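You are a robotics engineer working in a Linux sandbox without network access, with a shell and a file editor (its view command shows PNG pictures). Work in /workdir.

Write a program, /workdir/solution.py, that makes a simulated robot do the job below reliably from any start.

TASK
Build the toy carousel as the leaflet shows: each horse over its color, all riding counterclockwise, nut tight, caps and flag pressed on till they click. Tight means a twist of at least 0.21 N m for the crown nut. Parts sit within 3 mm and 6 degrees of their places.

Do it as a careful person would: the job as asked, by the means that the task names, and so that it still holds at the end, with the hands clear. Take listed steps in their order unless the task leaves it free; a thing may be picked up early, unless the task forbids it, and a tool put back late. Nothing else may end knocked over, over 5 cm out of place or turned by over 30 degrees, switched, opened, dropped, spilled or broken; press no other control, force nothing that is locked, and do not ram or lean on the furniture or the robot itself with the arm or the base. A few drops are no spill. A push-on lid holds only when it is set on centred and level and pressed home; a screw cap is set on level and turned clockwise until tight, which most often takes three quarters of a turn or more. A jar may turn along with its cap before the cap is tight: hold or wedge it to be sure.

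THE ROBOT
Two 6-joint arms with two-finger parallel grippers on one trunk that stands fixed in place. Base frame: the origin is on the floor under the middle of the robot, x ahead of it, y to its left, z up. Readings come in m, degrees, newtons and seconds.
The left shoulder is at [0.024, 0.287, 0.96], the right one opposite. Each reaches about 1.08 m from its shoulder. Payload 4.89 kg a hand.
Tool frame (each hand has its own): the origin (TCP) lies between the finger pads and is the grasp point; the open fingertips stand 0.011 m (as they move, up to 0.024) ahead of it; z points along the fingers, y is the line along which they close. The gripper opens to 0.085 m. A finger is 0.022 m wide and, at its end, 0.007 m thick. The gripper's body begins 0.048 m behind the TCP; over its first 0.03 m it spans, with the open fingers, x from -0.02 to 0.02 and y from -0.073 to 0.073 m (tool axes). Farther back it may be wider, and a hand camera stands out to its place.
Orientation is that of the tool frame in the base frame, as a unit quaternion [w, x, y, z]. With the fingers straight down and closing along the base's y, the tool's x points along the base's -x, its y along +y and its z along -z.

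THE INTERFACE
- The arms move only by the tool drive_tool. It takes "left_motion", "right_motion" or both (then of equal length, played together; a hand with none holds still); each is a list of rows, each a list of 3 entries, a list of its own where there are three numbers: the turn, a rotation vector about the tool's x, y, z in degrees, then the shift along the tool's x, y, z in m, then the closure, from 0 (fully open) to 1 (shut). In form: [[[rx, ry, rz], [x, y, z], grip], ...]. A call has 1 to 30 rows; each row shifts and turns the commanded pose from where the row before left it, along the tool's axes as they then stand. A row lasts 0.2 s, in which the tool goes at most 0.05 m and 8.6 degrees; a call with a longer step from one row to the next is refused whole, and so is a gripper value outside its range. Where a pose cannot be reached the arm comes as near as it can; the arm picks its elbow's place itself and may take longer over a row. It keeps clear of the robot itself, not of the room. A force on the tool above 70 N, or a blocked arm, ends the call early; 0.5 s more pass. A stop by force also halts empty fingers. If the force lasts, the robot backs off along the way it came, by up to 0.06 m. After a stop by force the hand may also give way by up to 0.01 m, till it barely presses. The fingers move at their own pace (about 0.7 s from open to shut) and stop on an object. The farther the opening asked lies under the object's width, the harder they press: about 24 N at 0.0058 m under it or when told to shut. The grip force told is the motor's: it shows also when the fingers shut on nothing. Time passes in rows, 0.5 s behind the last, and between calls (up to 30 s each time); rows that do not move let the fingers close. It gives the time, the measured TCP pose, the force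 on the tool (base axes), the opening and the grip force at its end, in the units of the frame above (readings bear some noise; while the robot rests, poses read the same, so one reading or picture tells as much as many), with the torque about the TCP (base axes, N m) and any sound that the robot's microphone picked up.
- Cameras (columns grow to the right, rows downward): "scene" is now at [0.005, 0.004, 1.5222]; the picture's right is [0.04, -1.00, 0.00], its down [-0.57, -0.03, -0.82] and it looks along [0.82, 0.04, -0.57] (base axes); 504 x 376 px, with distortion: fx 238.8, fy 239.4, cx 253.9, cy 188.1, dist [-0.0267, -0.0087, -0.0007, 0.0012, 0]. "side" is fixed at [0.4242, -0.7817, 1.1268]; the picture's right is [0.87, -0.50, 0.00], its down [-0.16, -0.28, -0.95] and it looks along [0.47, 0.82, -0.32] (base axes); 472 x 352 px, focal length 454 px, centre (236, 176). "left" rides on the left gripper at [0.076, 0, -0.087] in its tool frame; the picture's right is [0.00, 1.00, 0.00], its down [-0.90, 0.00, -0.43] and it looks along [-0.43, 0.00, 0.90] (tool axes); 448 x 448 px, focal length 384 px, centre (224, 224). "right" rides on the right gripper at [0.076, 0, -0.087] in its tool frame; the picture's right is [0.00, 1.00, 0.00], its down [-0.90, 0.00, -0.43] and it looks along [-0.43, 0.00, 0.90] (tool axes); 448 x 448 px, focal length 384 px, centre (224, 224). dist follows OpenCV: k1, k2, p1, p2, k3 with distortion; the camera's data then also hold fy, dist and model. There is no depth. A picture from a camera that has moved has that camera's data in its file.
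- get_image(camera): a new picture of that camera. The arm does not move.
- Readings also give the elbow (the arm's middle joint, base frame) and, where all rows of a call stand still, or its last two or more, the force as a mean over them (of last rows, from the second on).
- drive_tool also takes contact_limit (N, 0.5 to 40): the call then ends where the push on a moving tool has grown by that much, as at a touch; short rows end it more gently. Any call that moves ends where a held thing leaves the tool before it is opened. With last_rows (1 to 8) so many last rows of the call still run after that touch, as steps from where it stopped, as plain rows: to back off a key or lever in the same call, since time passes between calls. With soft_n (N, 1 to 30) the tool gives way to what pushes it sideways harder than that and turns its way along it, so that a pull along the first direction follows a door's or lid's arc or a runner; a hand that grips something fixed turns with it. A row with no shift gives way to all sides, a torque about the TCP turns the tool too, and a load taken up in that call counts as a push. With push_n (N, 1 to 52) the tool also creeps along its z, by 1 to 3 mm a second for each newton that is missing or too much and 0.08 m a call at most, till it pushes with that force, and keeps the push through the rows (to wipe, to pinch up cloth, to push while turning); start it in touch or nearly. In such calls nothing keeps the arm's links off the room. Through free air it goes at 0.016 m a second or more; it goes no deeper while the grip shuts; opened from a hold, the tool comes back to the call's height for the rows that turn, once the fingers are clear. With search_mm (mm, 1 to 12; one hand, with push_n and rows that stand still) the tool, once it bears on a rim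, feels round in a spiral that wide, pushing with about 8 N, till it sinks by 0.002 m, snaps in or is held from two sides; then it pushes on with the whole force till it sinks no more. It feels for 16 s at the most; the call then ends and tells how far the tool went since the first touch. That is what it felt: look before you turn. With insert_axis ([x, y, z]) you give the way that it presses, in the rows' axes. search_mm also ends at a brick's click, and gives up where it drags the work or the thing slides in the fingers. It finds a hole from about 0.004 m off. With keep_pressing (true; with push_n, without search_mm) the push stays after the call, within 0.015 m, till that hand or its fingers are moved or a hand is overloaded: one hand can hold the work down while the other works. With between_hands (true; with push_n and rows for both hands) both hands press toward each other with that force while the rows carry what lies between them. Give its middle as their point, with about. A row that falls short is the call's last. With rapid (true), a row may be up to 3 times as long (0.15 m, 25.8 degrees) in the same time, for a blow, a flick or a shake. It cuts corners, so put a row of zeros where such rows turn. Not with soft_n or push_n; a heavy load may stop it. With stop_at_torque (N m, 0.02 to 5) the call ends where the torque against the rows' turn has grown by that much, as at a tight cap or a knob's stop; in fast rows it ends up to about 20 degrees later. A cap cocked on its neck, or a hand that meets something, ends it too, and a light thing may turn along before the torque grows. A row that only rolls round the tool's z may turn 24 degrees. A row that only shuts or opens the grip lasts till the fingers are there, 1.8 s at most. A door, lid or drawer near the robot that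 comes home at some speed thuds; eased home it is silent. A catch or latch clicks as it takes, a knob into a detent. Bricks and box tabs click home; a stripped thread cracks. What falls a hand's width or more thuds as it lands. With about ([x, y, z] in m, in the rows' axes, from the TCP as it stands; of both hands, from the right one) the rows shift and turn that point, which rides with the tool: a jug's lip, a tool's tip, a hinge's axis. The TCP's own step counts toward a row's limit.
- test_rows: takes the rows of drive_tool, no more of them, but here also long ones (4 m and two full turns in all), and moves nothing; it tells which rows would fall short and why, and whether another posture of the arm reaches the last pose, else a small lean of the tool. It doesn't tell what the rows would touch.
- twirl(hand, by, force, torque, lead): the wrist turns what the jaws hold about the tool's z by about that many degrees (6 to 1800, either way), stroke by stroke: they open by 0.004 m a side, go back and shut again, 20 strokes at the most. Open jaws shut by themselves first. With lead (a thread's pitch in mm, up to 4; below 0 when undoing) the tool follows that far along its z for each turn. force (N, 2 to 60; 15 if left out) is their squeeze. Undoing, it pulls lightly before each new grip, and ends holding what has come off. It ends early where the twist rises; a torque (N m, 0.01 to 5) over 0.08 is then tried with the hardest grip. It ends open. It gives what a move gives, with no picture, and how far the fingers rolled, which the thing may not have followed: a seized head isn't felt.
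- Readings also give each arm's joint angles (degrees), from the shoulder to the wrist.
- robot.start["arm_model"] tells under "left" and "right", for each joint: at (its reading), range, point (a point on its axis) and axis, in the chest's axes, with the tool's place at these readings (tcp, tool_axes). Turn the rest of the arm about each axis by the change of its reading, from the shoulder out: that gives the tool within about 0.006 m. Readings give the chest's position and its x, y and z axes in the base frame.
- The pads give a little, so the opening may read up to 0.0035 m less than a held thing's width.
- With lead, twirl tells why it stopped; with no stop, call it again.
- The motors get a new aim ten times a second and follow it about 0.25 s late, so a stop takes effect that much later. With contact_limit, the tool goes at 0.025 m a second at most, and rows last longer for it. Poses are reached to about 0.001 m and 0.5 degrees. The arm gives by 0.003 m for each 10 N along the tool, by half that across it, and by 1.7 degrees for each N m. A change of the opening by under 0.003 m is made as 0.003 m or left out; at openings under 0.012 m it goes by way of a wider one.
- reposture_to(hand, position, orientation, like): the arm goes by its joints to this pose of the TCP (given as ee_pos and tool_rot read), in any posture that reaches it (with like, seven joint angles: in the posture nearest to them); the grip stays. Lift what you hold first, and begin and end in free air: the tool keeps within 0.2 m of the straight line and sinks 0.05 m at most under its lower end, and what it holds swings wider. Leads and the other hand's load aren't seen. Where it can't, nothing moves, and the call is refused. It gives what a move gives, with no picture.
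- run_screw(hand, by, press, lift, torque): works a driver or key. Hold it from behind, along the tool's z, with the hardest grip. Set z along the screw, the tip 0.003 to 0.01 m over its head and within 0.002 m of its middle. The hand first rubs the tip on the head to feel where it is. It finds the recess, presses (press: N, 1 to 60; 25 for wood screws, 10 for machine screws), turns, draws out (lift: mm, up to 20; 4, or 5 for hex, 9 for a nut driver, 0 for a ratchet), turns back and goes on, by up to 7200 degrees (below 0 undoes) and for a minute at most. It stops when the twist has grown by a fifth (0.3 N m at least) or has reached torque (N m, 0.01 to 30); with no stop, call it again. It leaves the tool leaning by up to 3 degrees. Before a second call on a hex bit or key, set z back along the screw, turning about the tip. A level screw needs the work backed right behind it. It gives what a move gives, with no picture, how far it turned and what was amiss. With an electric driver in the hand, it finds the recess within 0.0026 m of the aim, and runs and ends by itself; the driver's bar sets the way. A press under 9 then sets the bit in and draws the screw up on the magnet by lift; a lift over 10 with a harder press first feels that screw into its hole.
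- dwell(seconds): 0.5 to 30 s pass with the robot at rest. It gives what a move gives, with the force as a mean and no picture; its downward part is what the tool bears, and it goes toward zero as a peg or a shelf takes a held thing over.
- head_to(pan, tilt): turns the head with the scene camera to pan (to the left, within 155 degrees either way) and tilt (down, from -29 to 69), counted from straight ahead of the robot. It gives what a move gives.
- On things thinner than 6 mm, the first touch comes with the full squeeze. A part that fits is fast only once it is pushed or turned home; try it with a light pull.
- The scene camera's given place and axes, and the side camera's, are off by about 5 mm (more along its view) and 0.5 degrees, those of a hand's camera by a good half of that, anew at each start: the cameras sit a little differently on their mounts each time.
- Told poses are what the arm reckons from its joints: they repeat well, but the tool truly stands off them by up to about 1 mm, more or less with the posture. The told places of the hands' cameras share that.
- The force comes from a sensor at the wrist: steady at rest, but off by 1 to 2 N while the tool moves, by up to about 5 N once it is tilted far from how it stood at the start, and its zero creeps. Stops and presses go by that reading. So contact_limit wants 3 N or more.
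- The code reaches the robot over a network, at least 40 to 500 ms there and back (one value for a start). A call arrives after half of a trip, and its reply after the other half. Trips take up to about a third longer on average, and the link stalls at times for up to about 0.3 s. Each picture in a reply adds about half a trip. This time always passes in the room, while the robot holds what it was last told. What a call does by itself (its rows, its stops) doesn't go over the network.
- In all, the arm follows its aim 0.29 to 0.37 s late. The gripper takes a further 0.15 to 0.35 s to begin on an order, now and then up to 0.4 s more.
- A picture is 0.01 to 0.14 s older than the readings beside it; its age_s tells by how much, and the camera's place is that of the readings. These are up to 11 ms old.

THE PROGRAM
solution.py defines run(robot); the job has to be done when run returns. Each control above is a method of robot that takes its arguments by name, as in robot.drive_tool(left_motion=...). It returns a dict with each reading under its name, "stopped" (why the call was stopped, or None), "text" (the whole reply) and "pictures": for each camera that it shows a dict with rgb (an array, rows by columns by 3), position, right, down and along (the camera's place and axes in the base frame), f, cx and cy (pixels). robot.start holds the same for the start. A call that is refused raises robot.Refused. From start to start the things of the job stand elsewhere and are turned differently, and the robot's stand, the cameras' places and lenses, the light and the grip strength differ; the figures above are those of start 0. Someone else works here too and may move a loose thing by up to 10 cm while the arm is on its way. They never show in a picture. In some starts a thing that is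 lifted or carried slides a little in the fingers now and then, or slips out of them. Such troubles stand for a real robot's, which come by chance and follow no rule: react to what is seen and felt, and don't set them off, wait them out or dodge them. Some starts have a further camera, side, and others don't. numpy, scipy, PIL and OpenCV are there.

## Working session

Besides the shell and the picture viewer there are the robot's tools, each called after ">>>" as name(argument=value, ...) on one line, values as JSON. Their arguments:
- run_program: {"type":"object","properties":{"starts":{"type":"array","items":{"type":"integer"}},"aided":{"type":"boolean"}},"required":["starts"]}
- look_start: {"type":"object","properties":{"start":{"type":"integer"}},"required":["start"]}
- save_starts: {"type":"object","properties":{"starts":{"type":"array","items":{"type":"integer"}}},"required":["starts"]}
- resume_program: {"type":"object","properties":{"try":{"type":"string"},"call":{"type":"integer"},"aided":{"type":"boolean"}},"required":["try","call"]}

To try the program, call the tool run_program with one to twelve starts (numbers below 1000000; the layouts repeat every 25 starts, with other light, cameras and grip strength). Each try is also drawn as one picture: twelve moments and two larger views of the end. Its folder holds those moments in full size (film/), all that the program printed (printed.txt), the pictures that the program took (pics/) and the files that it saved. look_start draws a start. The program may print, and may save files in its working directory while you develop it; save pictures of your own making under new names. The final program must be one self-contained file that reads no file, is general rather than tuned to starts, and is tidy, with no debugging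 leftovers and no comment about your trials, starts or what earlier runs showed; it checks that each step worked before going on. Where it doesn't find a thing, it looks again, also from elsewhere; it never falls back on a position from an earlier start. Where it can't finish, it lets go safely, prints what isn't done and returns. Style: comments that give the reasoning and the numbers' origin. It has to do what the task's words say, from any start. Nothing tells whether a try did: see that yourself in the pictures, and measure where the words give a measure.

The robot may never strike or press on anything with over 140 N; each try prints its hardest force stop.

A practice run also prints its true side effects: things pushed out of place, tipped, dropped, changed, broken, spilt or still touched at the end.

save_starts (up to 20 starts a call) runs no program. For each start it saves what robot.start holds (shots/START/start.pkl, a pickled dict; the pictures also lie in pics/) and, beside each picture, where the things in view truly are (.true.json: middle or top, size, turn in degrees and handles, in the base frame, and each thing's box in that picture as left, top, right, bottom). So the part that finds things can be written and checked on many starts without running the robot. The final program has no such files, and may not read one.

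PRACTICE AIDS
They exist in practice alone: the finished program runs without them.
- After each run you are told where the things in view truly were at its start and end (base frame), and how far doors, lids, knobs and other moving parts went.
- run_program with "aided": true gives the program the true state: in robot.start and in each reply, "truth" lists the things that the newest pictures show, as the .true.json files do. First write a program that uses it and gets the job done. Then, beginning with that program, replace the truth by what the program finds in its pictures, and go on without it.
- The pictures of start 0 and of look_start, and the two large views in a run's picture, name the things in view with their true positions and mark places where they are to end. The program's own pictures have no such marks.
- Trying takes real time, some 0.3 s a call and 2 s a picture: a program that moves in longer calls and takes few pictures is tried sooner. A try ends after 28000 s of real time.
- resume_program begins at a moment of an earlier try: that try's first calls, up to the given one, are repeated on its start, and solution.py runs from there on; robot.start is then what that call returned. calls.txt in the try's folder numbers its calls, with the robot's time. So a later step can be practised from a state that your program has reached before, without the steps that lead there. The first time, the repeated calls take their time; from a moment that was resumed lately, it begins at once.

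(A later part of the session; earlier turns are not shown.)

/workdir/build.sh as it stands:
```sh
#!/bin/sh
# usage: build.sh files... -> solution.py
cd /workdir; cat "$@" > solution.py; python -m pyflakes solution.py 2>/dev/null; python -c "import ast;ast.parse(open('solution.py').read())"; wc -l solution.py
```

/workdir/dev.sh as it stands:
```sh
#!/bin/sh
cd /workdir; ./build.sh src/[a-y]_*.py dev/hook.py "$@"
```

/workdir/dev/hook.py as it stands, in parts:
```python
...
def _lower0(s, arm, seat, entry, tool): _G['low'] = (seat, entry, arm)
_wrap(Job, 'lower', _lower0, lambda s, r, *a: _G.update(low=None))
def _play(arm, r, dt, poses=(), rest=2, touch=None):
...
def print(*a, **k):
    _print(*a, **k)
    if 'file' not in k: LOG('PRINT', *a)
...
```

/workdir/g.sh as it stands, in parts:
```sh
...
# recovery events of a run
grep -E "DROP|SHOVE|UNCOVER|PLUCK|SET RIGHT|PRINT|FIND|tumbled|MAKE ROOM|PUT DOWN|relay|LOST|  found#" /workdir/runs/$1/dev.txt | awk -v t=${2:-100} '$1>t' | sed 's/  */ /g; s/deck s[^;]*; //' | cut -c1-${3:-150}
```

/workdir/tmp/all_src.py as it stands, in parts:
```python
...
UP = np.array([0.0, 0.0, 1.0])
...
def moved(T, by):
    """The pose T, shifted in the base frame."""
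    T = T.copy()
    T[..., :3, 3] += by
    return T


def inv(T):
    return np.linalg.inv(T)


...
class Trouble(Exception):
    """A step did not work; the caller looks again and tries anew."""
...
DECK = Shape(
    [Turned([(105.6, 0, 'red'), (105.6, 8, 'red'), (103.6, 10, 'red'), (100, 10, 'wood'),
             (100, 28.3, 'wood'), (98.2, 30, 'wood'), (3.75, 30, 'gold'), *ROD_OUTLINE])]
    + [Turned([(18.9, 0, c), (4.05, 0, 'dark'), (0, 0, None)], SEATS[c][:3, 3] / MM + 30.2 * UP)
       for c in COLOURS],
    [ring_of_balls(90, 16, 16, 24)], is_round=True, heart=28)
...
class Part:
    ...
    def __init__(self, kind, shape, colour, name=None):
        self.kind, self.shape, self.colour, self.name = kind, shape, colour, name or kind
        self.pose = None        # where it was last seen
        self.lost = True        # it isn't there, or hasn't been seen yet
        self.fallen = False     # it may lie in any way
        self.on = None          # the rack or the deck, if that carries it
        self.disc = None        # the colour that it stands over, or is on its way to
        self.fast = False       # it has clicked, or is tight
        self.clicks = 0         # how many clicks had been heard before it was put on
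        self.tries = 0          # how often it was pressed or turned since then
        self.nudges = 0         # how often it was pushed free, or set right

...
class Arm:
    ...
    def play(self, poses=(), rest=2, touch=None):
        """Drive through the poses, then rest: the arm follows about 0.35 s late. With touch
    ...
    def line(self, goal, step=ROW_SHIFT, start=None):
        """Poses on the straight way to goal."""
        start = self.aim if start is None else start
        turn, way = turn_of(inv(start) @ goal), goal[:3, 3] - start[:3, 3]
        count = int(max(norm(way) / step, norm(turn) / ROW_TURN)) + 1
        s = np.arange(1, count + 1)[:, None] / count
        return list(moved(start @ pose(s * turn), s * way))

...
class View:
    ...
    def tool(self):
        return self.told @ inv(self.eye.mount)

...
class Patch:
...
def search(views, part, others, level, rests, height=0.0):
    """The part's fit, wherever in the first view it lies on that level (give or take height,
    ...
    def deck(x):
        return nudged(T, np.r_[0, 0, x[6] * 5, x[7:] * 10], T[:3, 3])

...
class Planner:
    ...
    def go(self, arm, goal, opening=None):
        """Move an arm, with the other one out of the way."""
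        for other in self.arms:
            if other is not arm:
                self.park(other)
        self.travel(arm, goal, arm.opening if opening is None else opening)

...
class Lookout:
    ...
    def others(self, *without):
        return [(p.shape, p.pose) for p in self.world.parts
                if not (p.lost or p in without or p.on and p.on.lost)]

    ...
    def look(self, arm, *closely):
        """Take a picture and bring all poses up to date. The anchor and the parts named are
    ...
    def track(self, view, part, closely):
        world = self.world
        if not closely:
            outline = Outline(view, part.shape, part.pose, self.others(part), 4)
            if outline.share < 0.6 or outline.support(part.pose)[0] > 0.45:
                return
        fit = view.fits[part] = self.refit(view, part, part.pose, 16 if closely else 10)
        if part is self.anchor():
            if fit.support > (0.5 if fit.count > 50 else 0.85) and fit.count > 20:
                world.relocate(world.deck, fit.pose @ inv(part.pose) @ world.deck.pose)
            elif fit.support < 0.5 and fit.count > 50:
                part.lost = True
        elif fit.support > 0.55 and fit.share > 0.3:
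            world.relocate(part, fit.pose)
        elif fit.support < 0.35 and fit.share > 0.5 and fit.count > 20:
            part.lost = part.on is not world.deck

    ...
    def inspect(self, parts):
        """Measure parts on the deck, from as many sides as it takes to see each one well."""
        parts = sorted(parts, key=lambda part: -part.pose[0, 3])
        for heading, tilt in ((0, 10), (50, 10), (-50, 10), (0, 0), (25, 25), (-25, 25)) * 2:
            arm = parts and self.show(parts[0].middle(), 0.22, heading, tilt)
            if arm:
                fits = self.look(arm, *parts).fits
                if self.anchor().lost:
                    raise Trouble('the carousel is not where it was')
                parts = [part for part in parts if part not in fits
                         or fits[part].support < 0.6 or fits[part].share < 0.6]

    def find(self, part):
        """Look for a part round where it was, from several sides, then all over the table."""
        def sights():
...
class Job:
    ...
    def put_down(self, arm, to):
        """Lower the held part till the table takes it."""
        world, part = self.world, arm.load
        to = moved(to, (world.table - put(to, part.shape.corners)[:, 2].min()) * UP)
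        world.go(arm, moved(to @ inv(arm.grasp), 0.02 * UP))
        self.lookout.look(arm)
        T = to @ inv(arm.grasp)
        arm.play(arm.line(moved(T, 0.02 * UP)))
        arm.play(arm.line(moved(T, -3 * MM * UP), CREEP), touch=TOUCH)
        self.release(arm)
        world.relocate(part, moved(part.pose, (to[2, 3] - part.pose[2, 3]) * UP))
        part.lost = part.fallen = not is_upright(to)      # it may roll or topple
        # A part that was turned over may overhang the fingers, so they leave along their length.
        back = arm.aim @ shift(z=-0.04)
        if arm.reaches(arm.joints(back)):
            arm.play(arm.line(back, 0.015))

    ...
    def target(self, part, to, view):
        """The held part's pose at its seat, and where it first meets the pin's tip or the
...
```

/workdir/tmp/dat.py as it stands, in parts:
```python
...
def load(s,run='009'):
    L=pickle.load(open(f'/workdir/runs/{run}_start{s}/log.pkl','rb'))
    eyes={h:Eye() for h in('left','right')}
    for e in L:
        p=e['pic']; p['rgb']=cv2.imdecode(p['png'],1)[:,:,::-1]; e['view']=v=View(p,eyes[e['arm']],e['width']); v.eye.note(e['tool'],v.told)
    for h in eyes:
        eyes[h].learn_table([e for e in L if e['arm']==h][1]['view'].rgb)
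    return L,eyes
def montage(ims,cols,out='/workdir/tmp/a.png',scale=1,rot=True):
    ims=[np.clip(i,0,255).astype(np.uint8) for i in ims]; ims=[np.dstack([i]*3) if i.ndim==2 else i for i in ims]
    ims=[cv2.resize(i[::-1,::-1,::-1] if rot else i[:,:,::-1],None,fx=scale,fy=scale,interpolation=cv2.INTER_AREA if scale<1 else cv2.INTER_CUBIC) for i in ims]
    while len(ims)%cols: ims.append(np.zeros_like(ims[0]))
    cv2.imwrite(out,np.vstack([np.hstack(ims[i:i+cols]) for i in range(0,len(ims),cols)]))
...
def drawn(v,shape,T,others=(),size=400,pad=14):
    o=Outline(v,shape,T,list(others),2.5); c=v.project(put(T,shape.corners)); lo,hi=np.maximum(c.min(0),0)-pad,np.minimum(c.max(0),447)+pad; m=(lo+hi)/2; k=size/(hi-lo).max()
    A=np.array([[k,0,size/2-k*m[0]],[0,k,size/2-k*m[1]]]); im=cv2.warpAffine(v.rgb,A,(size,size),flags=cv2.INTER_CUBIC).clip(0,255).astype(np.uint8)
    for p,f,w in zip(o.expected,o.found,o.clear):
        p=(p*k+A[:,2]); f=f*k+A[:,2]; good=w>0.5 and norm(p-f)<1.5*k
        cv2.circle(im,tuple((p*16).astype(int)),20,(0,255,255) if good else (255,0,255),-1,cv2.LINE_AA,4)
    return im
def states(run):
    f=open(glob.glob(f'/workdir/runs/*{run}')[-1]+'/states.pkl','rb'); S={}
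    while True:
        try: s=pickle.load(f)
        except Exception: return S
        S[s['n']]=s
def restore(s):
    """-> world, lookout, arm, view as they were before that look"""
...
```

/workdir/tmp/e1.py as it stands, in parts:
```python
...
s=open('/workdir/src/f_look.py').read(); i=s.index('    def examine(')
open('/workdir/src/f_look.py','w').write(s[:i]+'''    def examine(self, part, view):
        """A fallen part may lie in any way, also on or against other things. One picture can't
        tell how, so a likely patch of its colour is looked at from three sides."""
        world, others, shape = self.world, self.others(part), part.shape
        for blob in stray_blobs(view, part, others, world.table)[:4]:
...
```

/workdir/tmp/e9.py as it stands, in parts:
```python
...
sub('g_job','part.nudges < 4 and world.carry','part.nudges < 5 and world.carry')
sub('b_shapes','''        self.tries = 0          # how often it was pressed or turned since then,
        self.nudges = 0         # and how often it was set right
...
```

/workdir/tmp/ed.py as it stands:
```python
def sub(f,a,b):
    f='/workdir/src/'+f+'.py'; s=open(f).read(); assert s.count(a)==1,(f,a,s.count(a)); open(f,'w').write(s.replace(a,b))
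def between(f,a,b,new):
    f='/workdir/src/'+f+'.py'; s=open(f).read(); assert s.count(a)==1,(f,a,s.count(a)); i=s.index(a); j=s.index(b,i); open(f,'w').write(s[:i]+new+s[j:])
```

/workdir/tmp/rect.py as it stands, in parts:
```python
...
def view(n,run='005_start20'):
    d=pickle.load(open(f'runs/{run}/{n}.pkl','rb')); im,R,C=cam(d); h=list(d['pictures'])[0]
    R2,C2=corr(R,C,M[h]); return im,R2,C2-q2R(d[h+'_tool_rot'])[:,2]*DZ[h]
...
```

```bash
cd /workdir; cat src/d_sight.py
```

```text
# ---------------------------------------------------------------------------------------
# Seeing: the hand cameras' pictures are compared with the parts' shapes.
# ---------------------------------------------------------------------------------------

# Colours are taken as logarithms of their ratio to the table's, which cancels a camera's
# cast. Each has: red less green, blue less green, the spread of that away from grey and
# across, and the least and most brightness. Shine and blur make a colour paler.
PALETTE = {
    'table': (0.00, 0.00, 0.030, 0.030, -1.0, 0.35),
    'white': (0.09, 0.05, 0.040, 0.045, -0.8, 0.60),
    'wood': (0.30, -0.27, 0.080, 0.045, -0.9, 0.30),
    'yellow': (0.30, -0.90, 0.270, 0.120, -1.6, 0.50),
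    'red': (0.98, 0.04, 0.270, 0.110, -1.6, 0.35),
    'pink': (0.54, 0.32, 0.140, 0.070, -1.3, 0.50),
    'blue': (-0.35, 0.61, 0.220, 0.090, -1.6, 0.35),
    'green': (-0.62, -0.36, 0.230, 0.080, -1.6, 0.20),
    'dark': (0.22, -0.08, 0.220, 0.180, -4.0, -0.65),
}
GREY = np.array([0.08, 0.07])
SHOWS_AS = {'': ('table',), 'gold': ('yellow',), 'cream': ('white',), 'brown': ('dark',),
            'finger': ('dark',), 'stripes': ('red', 'white'), **{c: (c,) for c in PALETTE}}


def shows_as(colours):
    """For each of the kit's colours, a row that marks its entries of the palette."""
    names, index = np.unique(colours, return_inverse=True)
    rows = [[c in SHOWS_AS[name] for c in PALETTE] for name in names]
    return np.array(rows, np.float32).reshape(-1, len(PALETTE))[index]


def nudged(T, step, pivot):
    """T turned by step[:3] (degrees) about the pivot, and shifted by step[3:] (mm)."""
    return pose(step[:3], pivot + step[3:] * MM) @ moved(T, -pivot)


def freedom(turn, place, axes=np.eye(3)):
    """How far a pose may be off: turns (degrees) and shifts (mm) along the given axes."""
    return np.kron(np.eye(2), axes) * np.r_[turn, place]


def solve(misses, x, scale, weight):
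    """Gauss-Newton steps that make misses(x) (pixels) small. Those far over scale count
    little, and x is in units of its own uncertainty, so zero is its best prior guess."""
    for _ in range(4):
        miss = misses(x)
        slope = np.array([misses(x + step) - miss for step in np.eye(len(x)) * 1e-3]) / 1e-3
        trust = weight / (1 + (miss / scale) ** 2) / scale ** 2
        x = x - np.linalg.solve(slope * trust @ slope.T + np.eye(len(x)), slope * trust @ miss + x)
    return x


class Eye:
    """A hand's camera: where it is told to sit on the tool, how far it truly is off that,
    and in which colour and at which height it shows the table."""

    def __init__(self):
        self.error, self.table_colour, self.table_height = shift(), None, None
        self.mount, self.count = np.zeros((4, 4)), 0

    def note(self, tool, camera):
        """The tool's readings are noisier than the camera's, so the mount is a mean."""
        self.count += 1
        self.mount += (inv(tool) @ camera - self.mount) / self.count
        self.mount[:3, :3] = Rotation.from_matrix(self.mount[:3, :3]).as_matrix()

    def learn_table(self, rgb):
        """In a picture from over the table, its hue is the commonest among the bright ones."""
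        rgb = cv2.GaussianBlur(rgb, (0, 0), 1.5).reshape(-1, 3)
        rgb = rgb[rgb.max(1) > 70]
        hue = np.log((rgb[:, ::2] + 6) / (rgb[:, 1:2] + 6))
        counts, steps, _ = np.histogram2d(*hue.T, bins=100, range=[(-0.5, 0.5)] * 2)
        peak = np.unravel_index(cv2.GaussianBlur(counts, (0, 0), 1).argmax(), counts.shape)
        self.table_colour = rgb[norm(hue - steps[list(peak)] - 0.005) < 0.03].mean(0)


class View:
    """A picture from a hand's camera."""

    def __init__(self, picture, eye, opening):
        self.eye, self.rgb = eye, np.asarray(picture['rgb'], np.float32)
        self.focal = picture['f']
        self.centre = np.array([picture['cx'], picture['cy']]) - 0.5   # to pixel middles
        self.size = np.array(self.rgb.shape[1::-1])
        axes = np.transpose([picture['right'], picture['down'], picture['along']])
        self.told = pose(Rotation.from_matrix(axes).as_rotvec(degrees=True), picture['position'])
        self.fingers = finger_shape(opening)

    @property
    def camera(self):
        return self.told @ self.eye.error

    @property
    def tool(self):
        return self.told @ inv(self.eye.mount)

    @cached_property
    def odds(self):
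        """For each pixel, how likely it is to show each colour of the palette."""
        q = np.log((cv2.GaussianBlur(self.rgb, (0, 0), 0.7) + 6) / (self.eye.table_colour + 6))
        hue, light = q[..., ::2] - q[..., 1:2], q.max(-1)
        odds = []
        for u, v, along, across, least, most in PALETTE.values():
            way, off = unit((u, v) - GREY), hue - (u, v)
            miss = ((off @ way / along) ** 2 + (off @ (-way[1], way[0]) / across) ** 2
                    + ((light - np.clip(light, least, most)) / 0.08) ** 2)
            odds.append((1 + miss / 8) ** -5 / (along * across) ** 0.5)
        odds = np.stack(odds, -1)
        return (odds / (odds.sum(-1, keepdims=True) + 1e-3)).astype(np.float32)

    def project(self, points, camera=None):
        camera = self.camera if camera is None else camera
        seen = (points - camera[:3, 3]) @ camera[:3, :3]
        return seen[..., :2] / np.maximum(seen[..., 2:], 1e-3) * self.focal + self.centre

    def rays(self, pixels):
        flat = (pixels - self.centre) / self.focal
        return unit(np.concatenate([flat, np.ones_like(flat[..., :1])], -1)) @ self.camera[:3, :3].T

    def on_level(self, pixels, height):
        """Where the pixels' rays come down to that height."""
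        rays, start = self.rays(pixels), self.camera[:3, 3]
        return start + rays * (height - start[2]) / np.minimum(rays[..., 2:], -1e-3)

    def inside(self, pixels, margin=0):
        return ((pixels >= margin) & (pixels <= self.size - 1 - margin)).all(-1)

    def sample(self, image, pixels):
        """The image's values at pixels (n x m x 2)."""
        return np.stack([cv2.remap(np.ascontiguousarray(image[..., k]), pixels.astype(np.float32),
                                   None, cv2.INTER_LINEAR, borderMode=cv2.BORDER_REPLICATE)
                         for k in range(image.shape[-1])], -1)

    def trace(self, pixels, bodies):
        found = trace(self.camera[:3, 3], self.rays(pixels.reshape(-1, 2)), bodies)
        return [values.reshape(pixels.shape[:-1]) for values in found]

    def shows(self, part):
        """Whether some of the part may be in the picture."""
        depth = (part.middle() - self.camera[:3, 3]) @ self.camera[:3, 2]
        return depth > 0.02 and self.inside(self.project(part.middle()),
                                            -part.shape.radius * self.focal / depth)


class Outline:
    """The edges of a shape at the pose T that should show in a view, and where each truly
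    lies within reach (pixels) of there."""

    def __init__(self, view, shape, T, others, reach):
        self.view = view
        eye = put(inv(T), view.camera[None, :3, 3])[0]
        spacing = max(3.5 * norm(eye - shape.middle) / view.focal, shape.radius / 35)
        points, ways = map(np.vstack, zip(*[s.edges(eye, spacing) for s in shape.solids]))
        pixels = view.project(put(T, points))
        normals = unit(view.project(put(T, points + ways * 1e-4)) - pixels)[:, ::-1] * (1, -1)
        # An edge counts if it parts two colours, each 2.5 pixels wide, with nothing before it.
        probes = pixels[:, None] + np.array([-2.5, -0.4, 0.4, 2.5])[:, None] * normals[:, None]
        own, depth = view.trace(probes, [(shape, T)])
        behind, beyond = view.trace(probes, [*others, (view.fingers, view.tool)])
        colour, distance = np.where(depth < beyond, own, behind), norm(points - eye)
        real = ((own[:, 1] != own[:, 2]) & (colour[:, 0] == colour[:, 1])
                & (colour[:, 2] == colour[:, 3]) & (depth[:, 1:3].min(1) > distance - 6 * MM))
        sides = shows_as(colour[:, 1]), shows_as(colour[:, 2])
        real &= (sides[0] * sides[1]).sum(1) == 0
        keep = real & (beyond.min(1) > distance - 3 * MM) & view.inside(pixels, 4)
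        self.share = keep.sum() / max(real.sum(), 1)
        self.points, self.normals, self.expected = points[keep], normals[keep], pixels[keep]
        self.found, self.ground = self.expected, 0.0
        self.contrast = self.clear = np.zeros(keep.sum())
        if keep.any():
            self.measure([side[keep] for side in sides], depth[keep, 1:3] < np.inf, reach)

    def measure(self, sides, own, reach):
        """Along each normal, the place where the one colour gives way to the other; then,
        close by, the steepest change, which blur doesn't shift."""
        steps = np.arange(-2 * int(reach + 4), 2 * int(reach + 4) + 1) / 2
        line = self.expected[:, None] + steps[:, None] * self.normals[:, None]
        odds, rgb = self.view.sample(self.view.odds, line), self.view.sample(self.view.rgb, line)
        # The part's own colour is sure; what lies behind it may be unknown.
        weights = (own + 0.4) / (own + 0.4).sum(1, keepdims=True)
        lead = np.einsum('nsc,nc->ns', odds, sides[0] * weights[:, :1] - sides[1] * weights[:, 1:])
        # A hole shows by being darker than its rim, also in the hand's deep shadow.
        lead += 0.6 * np.log(rgb.max(-1) + 6) * (sides[1] - sides[0])[:, -1:]
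        drop = -gaussian_filter1d(lead, 3.0, axis=1, order=1, mode='nearest') * 3.0 * 2.507
        rows = np.arange(len(drop))
        at = np.argmax(drop * (abs(steps) <= reach) * (1 - 0.3 * abs(steps) / reach), axis=1)
        at = np.clip(at, 5, len(steps) - 6)
        change = unit(rgb[rows, at + 5] - rgb[rows, at - 5])
        slope = gaussian_filter1d(np.einsum('nsc,nc->ns', rgb, change), 1.6, axis=1, order=1)
        peak = np.argmax(slope * (abs(steps - steps[at][:, None]) <= 2), axis=1)
        peak = np.clip(peak, 1, len(steps) - 2)
        a, b, c = (slope[rows, peak + k] for k in (-1, 0, 1))
        offset = steps[peak] + np.clip((a - c) / np.minimum(a - 2 * b + c, -1e-6), -1, 1) / 4
        self.found = self.expected + offset[:, None] * self.normals
        self.contrast = np.minimum(drop[rows, at], 1)
        self.clear = np.clip(self.contrast / 0.25 - 0.6, 0, 1)
        # How much of the table that should lie round the part is there.
        bare = np.r_[odds[sides[0][:, 0] > 0, 0, 0], odds[sides[1][:, 0] > 0, -1, 0]]
        self.ground = (bare.sum() + 2) / (len(bare) + 2)

    def misses(self, T, camera=None):
        pixels = self.view.project(put(T, self.points), camera)
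        return ((pixels - self.found) * self.normals).sum(1)

    def weights(self):
        """Neighbouring edge points err alike: together they count as 25 at the most."""
        return self.clear * min(1, 25 / max(self.clear.sum(), 1))

    def support(self, T):
        """The share of the edges that lie where the pose T puts them, and a finer measure,
        of places and colours, to choose between poses by."""
        miss, count = self.misses(T), max(len(self.points), 12)
        return (np.clip(2.5 - abs(miss), 0, 1) @ self.clear / count,
                1 / (1 + miss ** 2) @ self.contrast / count)


class Fit:
    """A shape's pose, drawn onto its edges in some views, from the guess T and within free."""

    def __init__(self, views, shape, T, others, free, reach=10, pivot=None):
        def misses(x):
            return np.concatenate([o.misses(nudged(T, free @ x, pivot)) for o in outlines])

        pivot = put(T, shape.heart[None])[0] if pivot is None else pivot
        x, self.pose = np.zeros(free.shape[1]), T
        for wide in [r for r in (24, 16, 10, 6, 4, 2.5, 2.5) if r <= reach]:
            outlines = [Outline(view, shape, self.pose, others, wide) for view in views]
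            x = solve(misses, x, max(wide / 4, 0.5), np.hstack([o.weights() for o in outlines]))
            self.pose = nudged(T, free @ x, pivot)
        counts = [len(o.points) + 1e-6 for o in outlines]
        self.support, self.agreement, self.ground = np.average(
            [(*o.support(self.pose), o.ground) for o in outlines], axis=0, weights=counts)
        self.share, self.count = max(o.share for o in outlines), sum(counts)
        self.strain = norm(x)       # how far it went from the guess, in units of free


# The flag lies on its side, rolled till its pennant meets the table. The rest stand upright.
FLAG_RESTS = [pitch(90) @ spin(roll) for roll in (80, -80, 130, -130, 180)]


def set_down(shape, T, place):
    """The shape, turned as T is, with its middle over place and its lowest point on it."""
    T = moved(T, -T[:3, 3])
    lowest = put(T, shape.corners)[:, 2].min()
    return moved(T, place - np.r_[put(T, shape.middle[None])[0, :2], lowest])


def has_heading(part, T):
    """Whether turning the part about the vertical makes a difference."""
    return part.kind == 'deck' or not part.shape.is_round or abs(T[2, 2]) < 0.99


def slack(part, T, place=4.0, height=0.0):
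    """What is uncertain in the pose T of a part that lies still."""
    free = freedom((0, 0, 8 * has_heading(part, T)), (place, place, height))
    if part.kind == 'flag' and not is_upright(T):
        free[:3, 0] = 20 * T[:3, 2]                     # it rolls
    if part.kind == 'pole' and not is_upright(T):
        free[:3, 1] = 2.5 * np.cross(T[:3, 2], UP)      # it seesaws on its collar
    return free


def stray_blobs(view, part, others, level):
    """The middles of patches in the part's colour that nothing known accounts for and that
    are big enough, largest first."""
    own = shows_as([part.colour])[0]
    mask = (view.odds @ own)[::2, ::2] > 0.55
    pixels = np.argwhere(mask)[:, ::-1] * 2.0
    for off in ((0, 0), (3, 3), (3, -3), (-3, 3), (-3, -3)):
        colour, _ = view.trace(pixels + off, [*others, (view.fingers, view.tool)])
        pixels = pixels[(colour != 'finger') & (shows_as(colour) @ own == 0)]
    mask = np.zeros(mask.shape, np.uint8)
    mask[tuple((pixels.T[::-1] / 2).astype(int))] = 1
    mask = cv2.morphologyEx(mask, cv2.MORPH_OPEN, np.ones((2, 2), np.uint8))
    _, _, stats, middles = cv2.connectedComponentsWithStats(mask)
    middles, area = middles[1:] * 2, stats[1:, 4] * 4
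    size = part.shape.radius * view.focal / norm(view.on_level(middles, level) - view.camera[:3, 3])
    fits = (area > 0.04 * size ** 2) & (area < 6 * size ** 2) & (size > 7)
    return middles[fits][np.argsort(-area[fits])]


class Patch:
    """The piece of a view round a point, with how much each of a part's colours would explain
    there that isn't explained yet. The part's heart may be off the point by leeway."""

    def __init__(self, view, part, others, point, leeway):
        self.view, self.shape = view, part.shape
        self.middle, distance = view.project(point), norm(point - view.camera[:3, 3])
        radius = 1.2 * part.shape.radius * view.focal / distance
        step = max(radius / 22, 1)
        reach = np.round(np.array([radius, radius + leeway * view.focal / distance]) / step) * step
        self.inner, self.wide = (grid(self.middle - r, self.middle + r, step) for r in reach)
        colour, depth = view.trace(self.wide, [*others, (view.fingers, view.tool)])
        odds = view.sample(view.odds, self.wide)
        known = (odds * shows_as(colour.ravel()).reshape(odds.shape)).sum(-1)
        seen = view.inside(self.wide) & (depth > distance - leeway)
        self.gains = {c: np.float32(seen * (odds @ shows_as([c])[0] - known))
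                      for c in {'dark', *part.shape.colours}}
        # A bore keeps the part's hue, but is a good deal darker than the rest of it.
        light = np.log(view.sample(view.rgb, self.wide).max(-1) + 6)
        own = np.maximum(self.gains[part.colour], 0)
        shade = np.clip(np.average(light, weights=own ** 2 + 1e-9) - light, 0, 0.7)
        self.gains['dark'] += np.float32(6 * shade * (own + np.maximum(self.gains['dark'], 0)))

    def match(self, T):
        """The part is drawn once at T and slid to where it explains the most. Gives how much
        that is, also as a share of the drawing, and the pixel of its heart."""
        drawn, _ = self.view.trace(self.inner, [(self.shape, T)])
        score = sum(cv2.matchTemplate(gain, np.float32(drawn == c), cv2.TM_CCORR)
                    for c, gain in self.gains.items())
        by = self.wide[np.unravel_index(score.argmax(), score.shape)] - self.inner[0, 0]
        return score.max(), score.max() / max((drawn != '').sum(), 1), self.middle + by


def turned(part, rest):
    """A way to lie, at all headings."""
    return spin(np.arange(0, 360 if has_heading(part, rest) else 1, 15)) @ rest


def attitudes(part):
    """All ways for a part to be turned, so close that a fit finds the true one from the next."""
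    step = 15 if part.shape.is_round else 30
    return np.concatenate([turned(part, pitch(tilt) @ spin(roll)) for tilt in range(0, 181, step)
                           for roll in range(0, 360 if tilt % 180 else 1, step)
                           if roll == 0 or not part.shape.is_round])


def distinct(part, scored, count):
    """The best few of some (score, pose) pairs that are turned 12 degrees or more apart."""
    poses, axes = [], slice(0 if has_heading(part, shift()) else 2, 3)
    for _, T in sorted(scored, key=lambda pair: -pair[0]):
        if len(poses) < count and all((T * U)[:3, axes].sum(0).min() < 0.978 for U in poses):
            poses.append(T)
    return poses


def guesses(view, part, others, blob, level, ways, count):
    """The likeliest poses near a blob for a part that lies on a level in one of these ways."""
    shape, scored = part.shape, []
    patch = Patch(view, part, others, view.on_level(blob, level + shape.heart[2]),
                  0.7 * shape.radius)
    for T in ways:
        T = set_down(shape, T, level * UP)
        heart = put(T, shape.heart[None])[0]
        score, filled, pixel = patch.match(moved(T, view.on_level(blob, heart[2]) - heart))
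        if filled > 0.25:
            scored.append((score, moved(T, view.on_level(pixel, heart[2]) - heart)))
    return distinct(part, scored, count)


def tumbled(views, part, others, point):
    """The best fit near a point for a part that may be propped up in any way. Each attitude
    is matched in each view, and placed where the lines of sight to its matches cross."""
    def matches(T):
        return zip(*(patch.match(T) for patch in patches))

    shape, scored = part.shape, []
    patches = [Patch(view, part, others, point, 0.7 * shape.radius + 0.02) for view in views]
    eyes = np.array([view.camera[:3, 3] - point for view in views])[..., None]
    for T in attitudes(part):
        T = moved(T, point - put(T, shape.heart[None])[0])
        scores, _, pixels = matches(T)
        rays = np.array([view.rays(pixel) for view, pixel in zip(views, pixels)])
        across = np.eye(3) - rays[:, :, None] * rays[:, None]
        by = np.linalg.solve(across.sum(0) + 1e-3 * np.eye(3), (across @ eyes).sum(0))
        miss = np.linalg.norm(across @ (eyes - by)) / (0.25 * shape.radius)
        scored.append((sum(scores) / (1 + miss ** 2), moved(T, by[:, 0])))
    fits = [Fit(views, shape, T, others, freedom((10, 10, 10), (4, 4, 4)), 16)
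            for T in distinct(part, scored, 12)]
    # A cap's outline is much the same however it lies, so the colours inside it count most.
    return max(fits, key=lambda fit: fit.agreement * sum(next(matches(fit.pose))) ** 3)


def search(views, part, others, level, rests, height=0.0):
    """The part's fit, wherever in the first view it lies on that level (give or take height,
    in mm); None if it doesn't show. The deck is big enough to be told by a part of it."""
    support, shown = (0.45, 0.3) if part.kind == 'deck' else (0.55, 0.62)
    for blob in stray_blobs(views[0], part, others, level)[:6]:
        fits = [Fit(views, part.shape, T, others, slack(part, T, 4 + height, height),
                    16 if height else 6)
                for rest in rests for T in guesses(views[0], part, others, blob, level,
                                                   turned(part, rest), 2 + 4 // len(rests))]
        fits = [f for f in fits
                if f.support > support and f.support * f.share > shown and f.ground > 0.45]
        if fits:
            return max(fits, key=lambda f: f.agreement)
    return None


def calibrate(eye, views, T):
    """Finds the camera's error on its mount, and the deck's pose (guess: T), that agree with
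    views from several sides. Gives that pose and the support in the worst view. The mount
    is said to be off by about 3 mm and 0.3 degrees."""
    def error(x):
        return pose(x[:3] * 0.3, x[3:6] * 3 * MM)

    def deck(x):
        return nudged(T, np.r_[0, 0, x[6] * 5, x[7:] * 10], T[:3, 3])

    def misses(x):
        return np.concatenate([o.misses(deck(x), o.view.told @ error(x)) for o in outlines])

    x = np.r_[turn_of(eye.error) / 0.3, eye.error[:3, 3] / (3 * MM), np.zeros(4)]
    for reach in (16, 10, 6, 4, 2.5, 2.5):
        outlines = [Outline(view, DECK, deck(x), [], reach) for view in views]
        x = solve(misses, x, max(reach / 4, 0.5), np.concatenate([o.weights() for o in outlines]))
        eye.error = error(x)
    return deck(x), min(o.support(deck(x))[0] for o in outlines)
```

```bash
cd /workdir/tmp; cat > w1.py <<'E'
from dat import *
ims=[]
for run,n in (('020_start54',46),('020_start54',73),('020_start58',45)):
    S=states(run); w,lo,arm,v=restore(S[n])
    if arm.load: 
        arm.taken=arm.grasp; ims.append(drawn(v,arm.load.shape,v.tool@arm.grasp,lo.others(arm.load),448))
    else: ims.append(drawn(v,DECK,w.deck.pose,lo.others(w.deck),448))
    print([ (a['name'],a['centre'],a['tilt'],a['yaw']) for a in S[n]['truth'] if 'horse' in a['name'] and a['centre'][2]>0.79][:3])
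montage(ims,3)
E
OMP_NUM_THREADS=1 python w1.py
```

```text
[('horse pole', [0.912, -0.008, 0.804], 0, -114.0), ('carousel horse', [0.772, -0.007, 0.877], 15, -110.0), ('horse pole', [0.885, -0.087, 0.804], 3, -175.0)]
[('horse pole', [0.912, -0.008, 0.804], 0, -114.0), ('carousel horse', [0.777, -0.013, 0.861], 22, -107.0), ('horse pole', [0.885, -0.087, 0.804], 3, -175.0)]
[('horse pole', [0.751, 0.043, 0.804], 0, -170.0), ('carousel horse', [0.885, 0.075, 0.817], 2, 84.0), ('horse pole', [0.759, 0.127, 0.804], 0, -172.0)]
```

View /workdir/tmp/a.png

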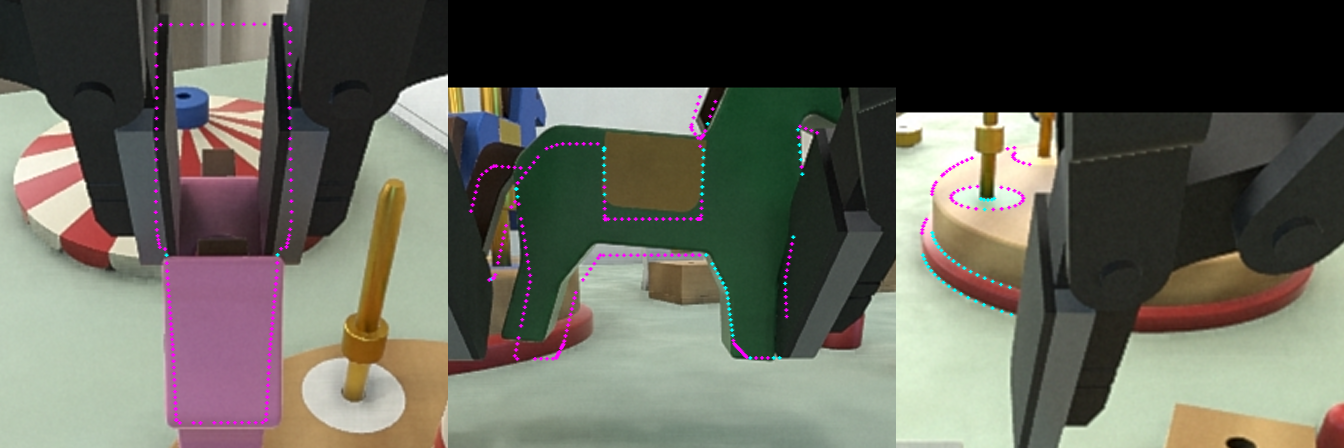

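```bash
cd /workdir; grep -H "look#" runs/01[4-9]_*/dev.txt runs/02*/dev.txt | python3 -c "
import sys,re
n=0
for l in sys.stdin:
    m=re.search(r'\*([a-z @]+) s([\d.]+) h([\d.]+) n(\d+) d\[(.*?)\] l([\d.]+)( E\[.*?\] t\d+)?',l)
    if m:
        n+=1
        if float(m.group(2))<0.62: print(l.split('/')[1],re.search(r'look#\d+',l).group(0),m.group(0))
print(n)
"; echo; grep -H "look#" runs/01[4-9]_*/dev.txt runs/02*/dev.txt | python3 -c "
import sys,re
for l in sys.stdin:
    m=re.search(r'(deck|canopy) s([\d.]+) h([\d.]+) n(\d+) d\[(.*?)\] l([\d.]+)( E\[.*?\] t\d+)?[^;]*',l)
    if m and float(m.group(2))<0.6 and int(m.group(4))>40: print(l.split('/')[1],re.search(r'look#\d+',l).group(0),m.group(0).strip())
"
```

```text
014_start28 look#158 *flag s0.53 h0.89 n110 d[ 0.3 -0.5 -0.6] l77.5
014_start28 look#164 *flag s0.61 h0.89 n114 d[ 0.6 -0.5 -0.7] l77.7
014_start28 look#176 *flag s0.52 h0.90 n114 d[ 1.4 -0.5 -1.3] l76.1
014_start28 look#179 *flag s0.57 h0.88 n92 d[ 1.7 -0.5 -2.1] l76.1
014_start28 look#181 *flag s0.30 h0.88 n98 d[0. 0. 0.] l69.3
014_start28 look#183 *flag s0.35 h0.89 n117 d[0. 0. 0.] l68.9
014_start28 look#185 *flag s0.50 h0.87 n87 d[ 0.6 -0.3  0.9] l70.6
014_start28 look#187 *flag s0.34 h0.87 n93 d[0. 0. 0.] l68.5
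014_start28 look#189 *flag s0.36 h0.83 n87 d[0. 0. 0.] l68.2
014_start28 look#191 *flag s0.40 h0.86 n89 d[0. 0. 0.] l68.1
014_start28 look#193 *flag s0.41 h0.85 n83 d[0. 0. 0.] l68.2
014_start28 look#195 *flag s0.40 h0.85 n83 d[0. 0. 0.] l68.2
016_start25 look#65 *cap@white s0.55 h0.75 n33 d[-0.6 -0.  -0.4] l0.8 E[-79.   28.3  33.6] t0
016_start25 look#66 *cap@white s0.50 h0.74 n35 d[0. 0. 0.] l0.1 E[-82.7  29.   35.2] t0
016_start32 look#73 *cap@white s0.51 h0.83 n29 d[-0.6 -0.1 -0. ] l0.6 E[-0.7  1.   0.3] t1
016_start32 look#74 *cap@white s0.57 h0.82 n27 d[ 0.2  0.1 -0.4] l0.2 E[-0.5  0.8  0.7] t1
016_start33 look#63 *cap@blue s0.13 h0.08 n2 d[0. 0. 0.] l0.3 E[-0.1 -0.2  0.5] t0
016_start33 look#64 *cap@blue s0.14 h0.08 n2 d[0. 0. 0.] l0.3 E[ 0.3 -0.5  0.6] t0
017_start40 look#74 *blue horse s0.51 h0.93 n274 d[-2.5 -1.1  0.5] l5.5 E[-0.9 -1.3  2.4] t4
017_start40 look#81 *blue horse s0.41 h0.98 n284 d[0. 0. 0.] l0.2 E[-1.8 -0.7 -0.1] t5
017_start40 look#88 *blue horse s0.43 h0.96 n267 d[0. 0. 0.] l0.3 E[-2.3 -0.9  0.3] t5
017_start40 look#95 *blue horse s0.45 h0.98 n293 d[0. 0. 0.] l0.0 E[-1.4 -0.6  0.6] t5
017_start40 look#102 *blue horse s0.44 h0.97 n271 d[0. 0. 0.] l0.2 E[-1.5 -0.9  0.1] t5
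018_start43 look#71 *yellow horse s0.40 h0.99 n216 d[0. 0. 0.] l0.4 E[-1.8 -1.6 -0.1] t5
018_start44 look#68 *green horse s0.58 h1.00 n278 d[-1.2  0.6 -0.3] l2.0 E[-0.6 -0.1  0.9] t3
018_start45 look#83 *white horse s0.30 h0.99 n241 d[0. 0. 0.] l0.2 E[ 0.1 -0.2 -0.9] t5
018_start45 look#88 *pink horse s0.55 h1.00 n349 d[ 1.8 -0.9  0.5] l3.8 E[-0.5 -0.2 -1.3] t5
018_start46 look#87 *blue horse s0.41 h0.98 n292 d[0. 0. 0.] l0.1 E[-1.2 -0.1 -0.6] t5
018_start46 look#155 *nut s0.57 h0.76 n81 d[1.7 0.2 0.1] l5.6
018_start47 look#77 *white horse s0.29 h1.00 n265 d[0. 0. 0.] l0.2 E[ 0.5  0.1 -0.6] t5
020_start50 look#59 *cap@green s0.08 h0.08 n1 d[0. 0. 0.] l0.4 E[0.7 1.  0.2] t1
020_start50 look#60 *cap@green s0.08 h0.08 n1 d[0. 0. 0.] l0.4 E[ 0.2  0.8 -0.1] t1
020_start50 look#66 *cap@white s0.56 h0.77 n34 d[-0.4  0.7 -0.3] l0.3 E[ 0.1  0.3 -0.4] t0
020_start54 look#46 *pink horse s0.35 h1.00 n137 d[0. 0. 0.] l0.4 E[ 1.3  4.  18.8] t15
020_start54 look#73 *green horse s0.42 h0.97 n254 d[0. 0. 0.] l0.2 E[ 0.   0.5 -2. ] t5
671

014_start28 look#91 canopy s0.01 h0.87 n131 d[0. 0. 0.] l0.0 E[ 12.7 -77.5   0.9] t0 LOST
016_start33 look#46 deck s0.43 h0.98 n92 d[0. 0. 0.] l0.0 E[ 1.3 -0.2 -0.2] t0 y0 LOST
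018_start43 look#103 deck s0.47 h0.81 n170 d[0. 0. 0.] l0.0 E[-0.5 -0.7  0.7] t0 y-0 LOST
018_start46 look#127 deck s0.59 h0.89 n143 d[ 0.2 -0.1 -0.1] l0.0 E[-1.  -1.2  0.2] t0 y0
020_start58 look#45 deck s0.45 h0.97 n93 d[ 0.   0.  -1.2] l0.0 E[-0.4 -0.5 -0.7] t0 y0 LOST
```

```bash
cd /workdir; ls runs/020_start54; sed -n '248,256p' runs/020_start54/calls.txt | cut -c1-300; grep -h "picked w6[0-9]" -B4 -A4 runs/01[6-9]_*/dev.txt runs/02*/dev.txt | grep -E "PLAN|picked|slipped|\*" | sed 's/deck s[^;]*; //' | cut -c1-140 | head -70
```

```text
calls.txt
dev.txt
end_scene.pkl
end_side.pkl
film
film.png
pics
printed.txt
solution.py
states.pkl
248 670.6 s get_image
249 672.8 s drive_tool
250 675.7 s drive_tool
251 678.0 s drive_tool
252 684.4 s drive_tool
253 687.1 s dwell
254 688.6 s drive_tool
255 690.6 s drive_tool
256 692.1 s drive_tool
 732.0 PLAN blue horse blue right cost 18.2 relay tilt 45/45 4.4s
 774.5   picked w61.6
 785.6   look#75 r c271 0.8s *blue horse s0.63 h1.00 n271 d[-2.4  1.4  0.5] l5.4 E[-0.5 -1.1  0.5] t3 y1 ; nut s0.65 h0.67 n141 d[-0.7  0.2 
 793.7 PLAN blue horse blue left cost 2.3  tilt 23/23 0.2s
 834.7 PLAN blue horse blue left cost 17.6 relay tilt 53/38 8.0s
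 881.0   picked w62.8
 887.8   look#82 l c296 0.3s *blue horse s0.71 h0.99 n293 d[ 0.3  0.7 -0.1] l1.1 E[-0.9 -0.2  1. ] t3 y1
 895.4 PLAN blue horse blue left cost 2.3  tilt 23/23 0.3s
 932.5 PLAN blue horse blue left cost 17.5 relay tilt 53/38 8.0s
 977.4   picked w62.8
 983.8   look#89 l c321 0.3s *blue horse s0.80 h1.00 n301 d[0.8 0.7 0.1] l1.0 E[-0.7 -0.   1.7] t2 y0
 991.2 PLAN blue horse blue left cost 2.3  tilt 23/23 0.3s
1027.6 PLAN blue horse blue left cost 17.5 relay tilt 53/38 7.2s
1072.4   picked w62.8
1078.8   look#96 l c346 0.3s *blue horse s0.82 h0.99 n286 d[ 0.2  0.7 -0.1] l0.8 E[-0.7 -0.2  1.1] t2 y-0
1086.4 PLAN blue horse blue left cost 2.4  tilt 23/23 0.3s
1123.5 PLAN blue horse blue left cost 17.5 relay tilt 53/38 7.1s
1168.5   picked w62.8
1174.9   look#103 l c371 0.3s *blue horse s0.81 h0.99 n281 d[ 0.1  0.7 -0. ] l0.6 E[-0.  -0.4  1.3] t2 y-1
1182.3 PLAN blue horse blue left cost 2.3  tilt 23/23 0.3s
 656.5 PLAN blue horse blue right cost 17.8 relay tilt 53/38 2.4s
 696.6   picked w62.4
 707.1   look#74 r c285 0.6s *blue horse s0.51 h0.93 n274 d[-2.5 -1.1  0.5] l5.5 E[-0.9 -1.3  2.4] t4 y-4
 713.6 PLAN blue horse blue left cost 1.9  tilt 22/23 0.3s
 750.2 PLAN blue horse blue left cost 17.2 relay tilt 53/38 5.1s
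 793.9   picked w62.1
 800.3   look#81 l c310 0.8s *blue horse s0.41 h0.98 n284 d[0. 0. 0.] l0.2 E[-1.8 -0.7 -0.1] t5 y-4 ; canopy s0.37 h0.94 n17 d[0. 0. 0.] l0.
 807.1 PLAN blue horse blue left cost 2.0  tilt 22/23 0.3s
 840.6 PLAN blue horse blue left cost 17.2 relay tilt 53/38 4.9s
 881.6   picked w62.1
 887.8   look#88 l c335 0.9s *blue horse s0.43 h0.96 n267 d[0. 0. 0.] l0.3 E[-2.3 -0.9  0.3] t5 y-4 ; deck s0.25 h0.02 n3 d[0. 0. 0.] l0.0 E
 894.5 PLAN blue horse blue left cost 2.1  tilt 22/23 0.4s
 928.8 PLAN blue horse blue left cost 17.2 relay tilt 53/38 5.5s
 971.5   picked w62.4
 977.5   look#95 l c360 0.8s *blue horse s0.45 h0.98 n293 d[0. 0. 0.] l0.0 E[-1.4 -0.6  0.6] t5 y-4 ; canopy s0.47 h1.00 n13 d[0. 0. 0.] l0.
 984.3 PLAN blue horse blue left cost 2.0  tilt 22/23 0.4s
1017.5 PLAN blue horse blue left cost 17.2 relay tilt 53/38 5.0s
1060.0   picked w62.4
1066.0   look#102 l c385 0.9s *blue horse s0.44 h0.97 n271 d[0. 0. 0.] l0.2 E[-1.5 -0.9  0.1] t5 y-5 ; canopy s0.44 h0.93 n13 d[0. 0. 0.] l0
1072.8 PLAN blue horse blue left cost 2.0  tilt 23/23 0.3s
 810.6 PLAN yellow horse yellow right cost 16.5 relay tilt 53/38 6.4s
 839.1   picked w62.3
 845.8   look#71 r c304 1.2s *yellow horse s0.40 h0.99 n216 d[0. 0. 0.] l0.4 E[-1.8 -1.6 -0.1] t5 y5 ; deck s0.92 h0.93 n13 d[0. 0. 0.] l0.0
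 856.6 PLAN yellow horse yellow right cost 1.8  tilt 23/23 0.3s
 670.0 PLAN green horse green left cost 16.8 relay tilt 53/38 6.4s
 712.0   picked w62.4
 718.4   look#68 l c269 0.7s *green horse s0.58 h1.00 n278 d[-1.2  0.6 -0.3] l2.0 E[-0.6 -0.1  0.9] t3 y2 ; cap s1.00 h1.00 n12 d[-0.3 -2.5 
 727.8 PLAN green horse green left cost 1.9  tilt 22/23 0.4s
 771.0 PLAN yellow horse yellow right cost 19.2 relay tilt 21/0 7.6s
 799.5   picked w62.0
 803.0   look#73 r c299 0.6s *yellow horse s0.87 h1.00 n226 d[-1.9  1.8  1.5] l88.6 E[0.7 0.9 0. ] t89 y2 ; cap s0.04 h0.60 n3 d[0. 0. 0.] l
 836.9 PLAN yellow horse yellow right cost 16.5 relay tilt 45/45 7.1s
 880.1   picked w61.6
 887.1   look#79 r c321 1.2s *yellow horse s0.64 h1.00 n219 d[-2.4  1.1  0.4] l4.4 E[-0.5 -1.3  1.2] t3 y1 ; deck s0.91 h0.49 n46 d[ 0.4  1.
 897.4 PLAN yellow horse yellow right cost 1.9  tilt 23/22 0.4s
 823.7 PLAN white horse white right cost 17.6 relay tilt 53/38 6.7s
 850.5   picked w62.0
 857.2 PRINT Trouble: the white horse slipped out of the fingers
 884.7 PLAN white horse white right cost 17.4 relay tilt 45/45 6.9s
 926.4   picked w61.6
 932.3   look#83 r c356 0.8s *white horse s0.30 h0.99 n241 d[0. 0. 0.] l0.2 E[ 0.1 -0.2 -0.9] t5 y2 ; deck s0.00 h0.00 n0 d[0. 0. 0.] l0.0 E
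 940.8 PLAN white horse white right cost 2.8  tilt 23/23 0.4s
 980.6 PLAN pink horse pink right cost 17.4 relay tilt 45/45 6.0s
1002.4   picked w61.6
1009.1   look#88 r c386 0.6s *pink horse s0.55 h1.00 n349 d[ 1.8 -0.9  0.5] l3.8 E[-0.5 -0.2 -1.3] t5 y0
1017.4 PLAN pink horse pink right cost 2.0  tilt 23/22 0.4s
 985.9 PLAN blue horse blue right cost 16.4 relay tilt 53/38 5.7s
1028.3   picked w62.1
1034.8   look#87 r c362 0.9s *blue horse s0.41 h0.98 n292 d[0. 0. 0.] l0.1 E[-1.2 -0.1 -0.6] t5 y-5 ; deck s0.94 h0.07 n19 d[0. 0. 0.] l0.0 
1044.8 PLAN blue horse blue right cost 2.1  tilt 22/23 0.4s
```

```bash
cd /workdir/tmp; cat > e30.py <<'E'
from ed import *
sub('f_look',"""            elif fit.support < 0.5 and fit.count > 50:
                part.lost = True""","""            elif fit.support < 0.4 and fit.count > 50:
                part.lost = True""")
sub('g_job',"""        world.go(arm, moved(to @ inv(arm.grasp), 0.02 * UP))
        self.lookout.look(arm)
        T = to @ inv(arm.grasp)
        arm.play(arm.line(moved(T, 0.02 * UP)))""","""        world.go(arm, moved(to @ inv(arm.grasp), 0.03 * UP))
        self.lookout.look(arm)
        T = to @ inv(arm.grasp)
        arm.play(arm.line(moved(T, 0.03 * UP)))""")
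sub('g_job',"""                raise Trouble('the carousel is not where it was')
            seat, entry = self.target(part, seat @ turn, view)""","""                raise Trouble('the carousel is not where it was')
            held = view.fits.get(part)
            if held and held.support < 0.45 and held.count > 60 and part.tries < 2:
                part.tries += 1
                raise Trouble(f'the {part.name} has slid too far in the fingers')
            seat, entry = self.target(part, seat @ turn, view)""")
sub('b_shapes',"""        self.tries = 0          # how often it was pressed or turned since then""","""        self.tries = 0          # how often it was taken anew, or else pressed or turned""")
E
python e30.py; cd ..; sed -i "s/_wrap(Job, 'lower', _lower0, lambda s, r, \*a: _G.update(low=None))/_wrap(Job, 'lower', _lower0, lambda s, r, *a: _G.update(low=None)); _wrap(Job, 'empty_hands', lambda s: _G.update(low=None))/" dev/hook.py; ./dev.sh
```

```text
2396 solution.py
```

>>> run_program(starts=[57], aided=true)

```text
start 57: the program ran to its end; ended at 6478 s after 2327 calls; force stops 0; side effects: none; picture: runs/021_start57/film.png
truly, at the start (base frame, m): carousel deck middle [0.85, 0.014, 0.843], turned -78.0 degrees; center column middle [0.716, 0.188, 0.792], turned 111.0 degrees; horse pole middle [0.91, -0.206, 0.799], turned -150.0 degrees; carousel horse middle [0.705, -0.254, 0.772], turned -95.0 degrees; horse pole middle [0.934, -0.247, 0.799], turned -150.0 degrees; carousel horse middle [0.821, -0.196, 0.772], turned -64.0 degrees; horse pole middle [0.957, -0.289, 0.799], turned -150.0 degrees; carousel horse middle [0.761, -0.397, 0.772], turned 126.0 degrees; horse pole middle [0.981, -0.331, 0.799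], turned -150.0 degrees; carousel horse middle [0.854, -0.415, 0.772], turned -85.0 degrees; horse pole middle [1.005, -0.373, 0.799], turned -150.0 degrees; carousel horse middle [0.77, -0.273, 0.772], turned 88.0 degrees; striped canopy middle [0.791, 0.36, 0.768], turned 166.0 degrees; pole cap middle [0.638, -0.345, 0.748], turned 79.0 degrees; pole cap middle [0.689, -0.184, 0.748], turned -67.0 degrees; pole cap middle [0.962, -0.439, 0.748], turned 41.0 degrees
truly, at the end (base frame, m): carousel deck middle [0.833, 0.014, 0.843], turned -78.0 degrees; center column middle [0.833, 0.014, 0.822], turned 108.0 degrees; carousel horse middle [0.763, -0.001, 0.816], turned -79.0 degrees; carousel horse middle [0.826, -0.058, 0.816], turned -6.0 degrees; horse pole middle [0.826, -0.057, 0.804], turned -148.0 degrees; carousel horse middle [0.9, -0.015, 0.816], turned 66.0 degrees; horse pole middle [0.763, -0.001, 0.804], turned -128.0 degrees; carousel horse middle [0.797, 0.076, 0.816], turned -150.0 degrees; striped canopy middle [0.833, 0.014, 0.892], turned 143.0 degrees; crown nut middle [0.833, 0.014, 0.926], turned 134.0 degrees; carousel flag middle [0.835, 0.006, 0.958], turned -78.0 degrees
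Trouble: the cap slipped out of the fingers
Trouble: the cap slipped out of the fingers
```

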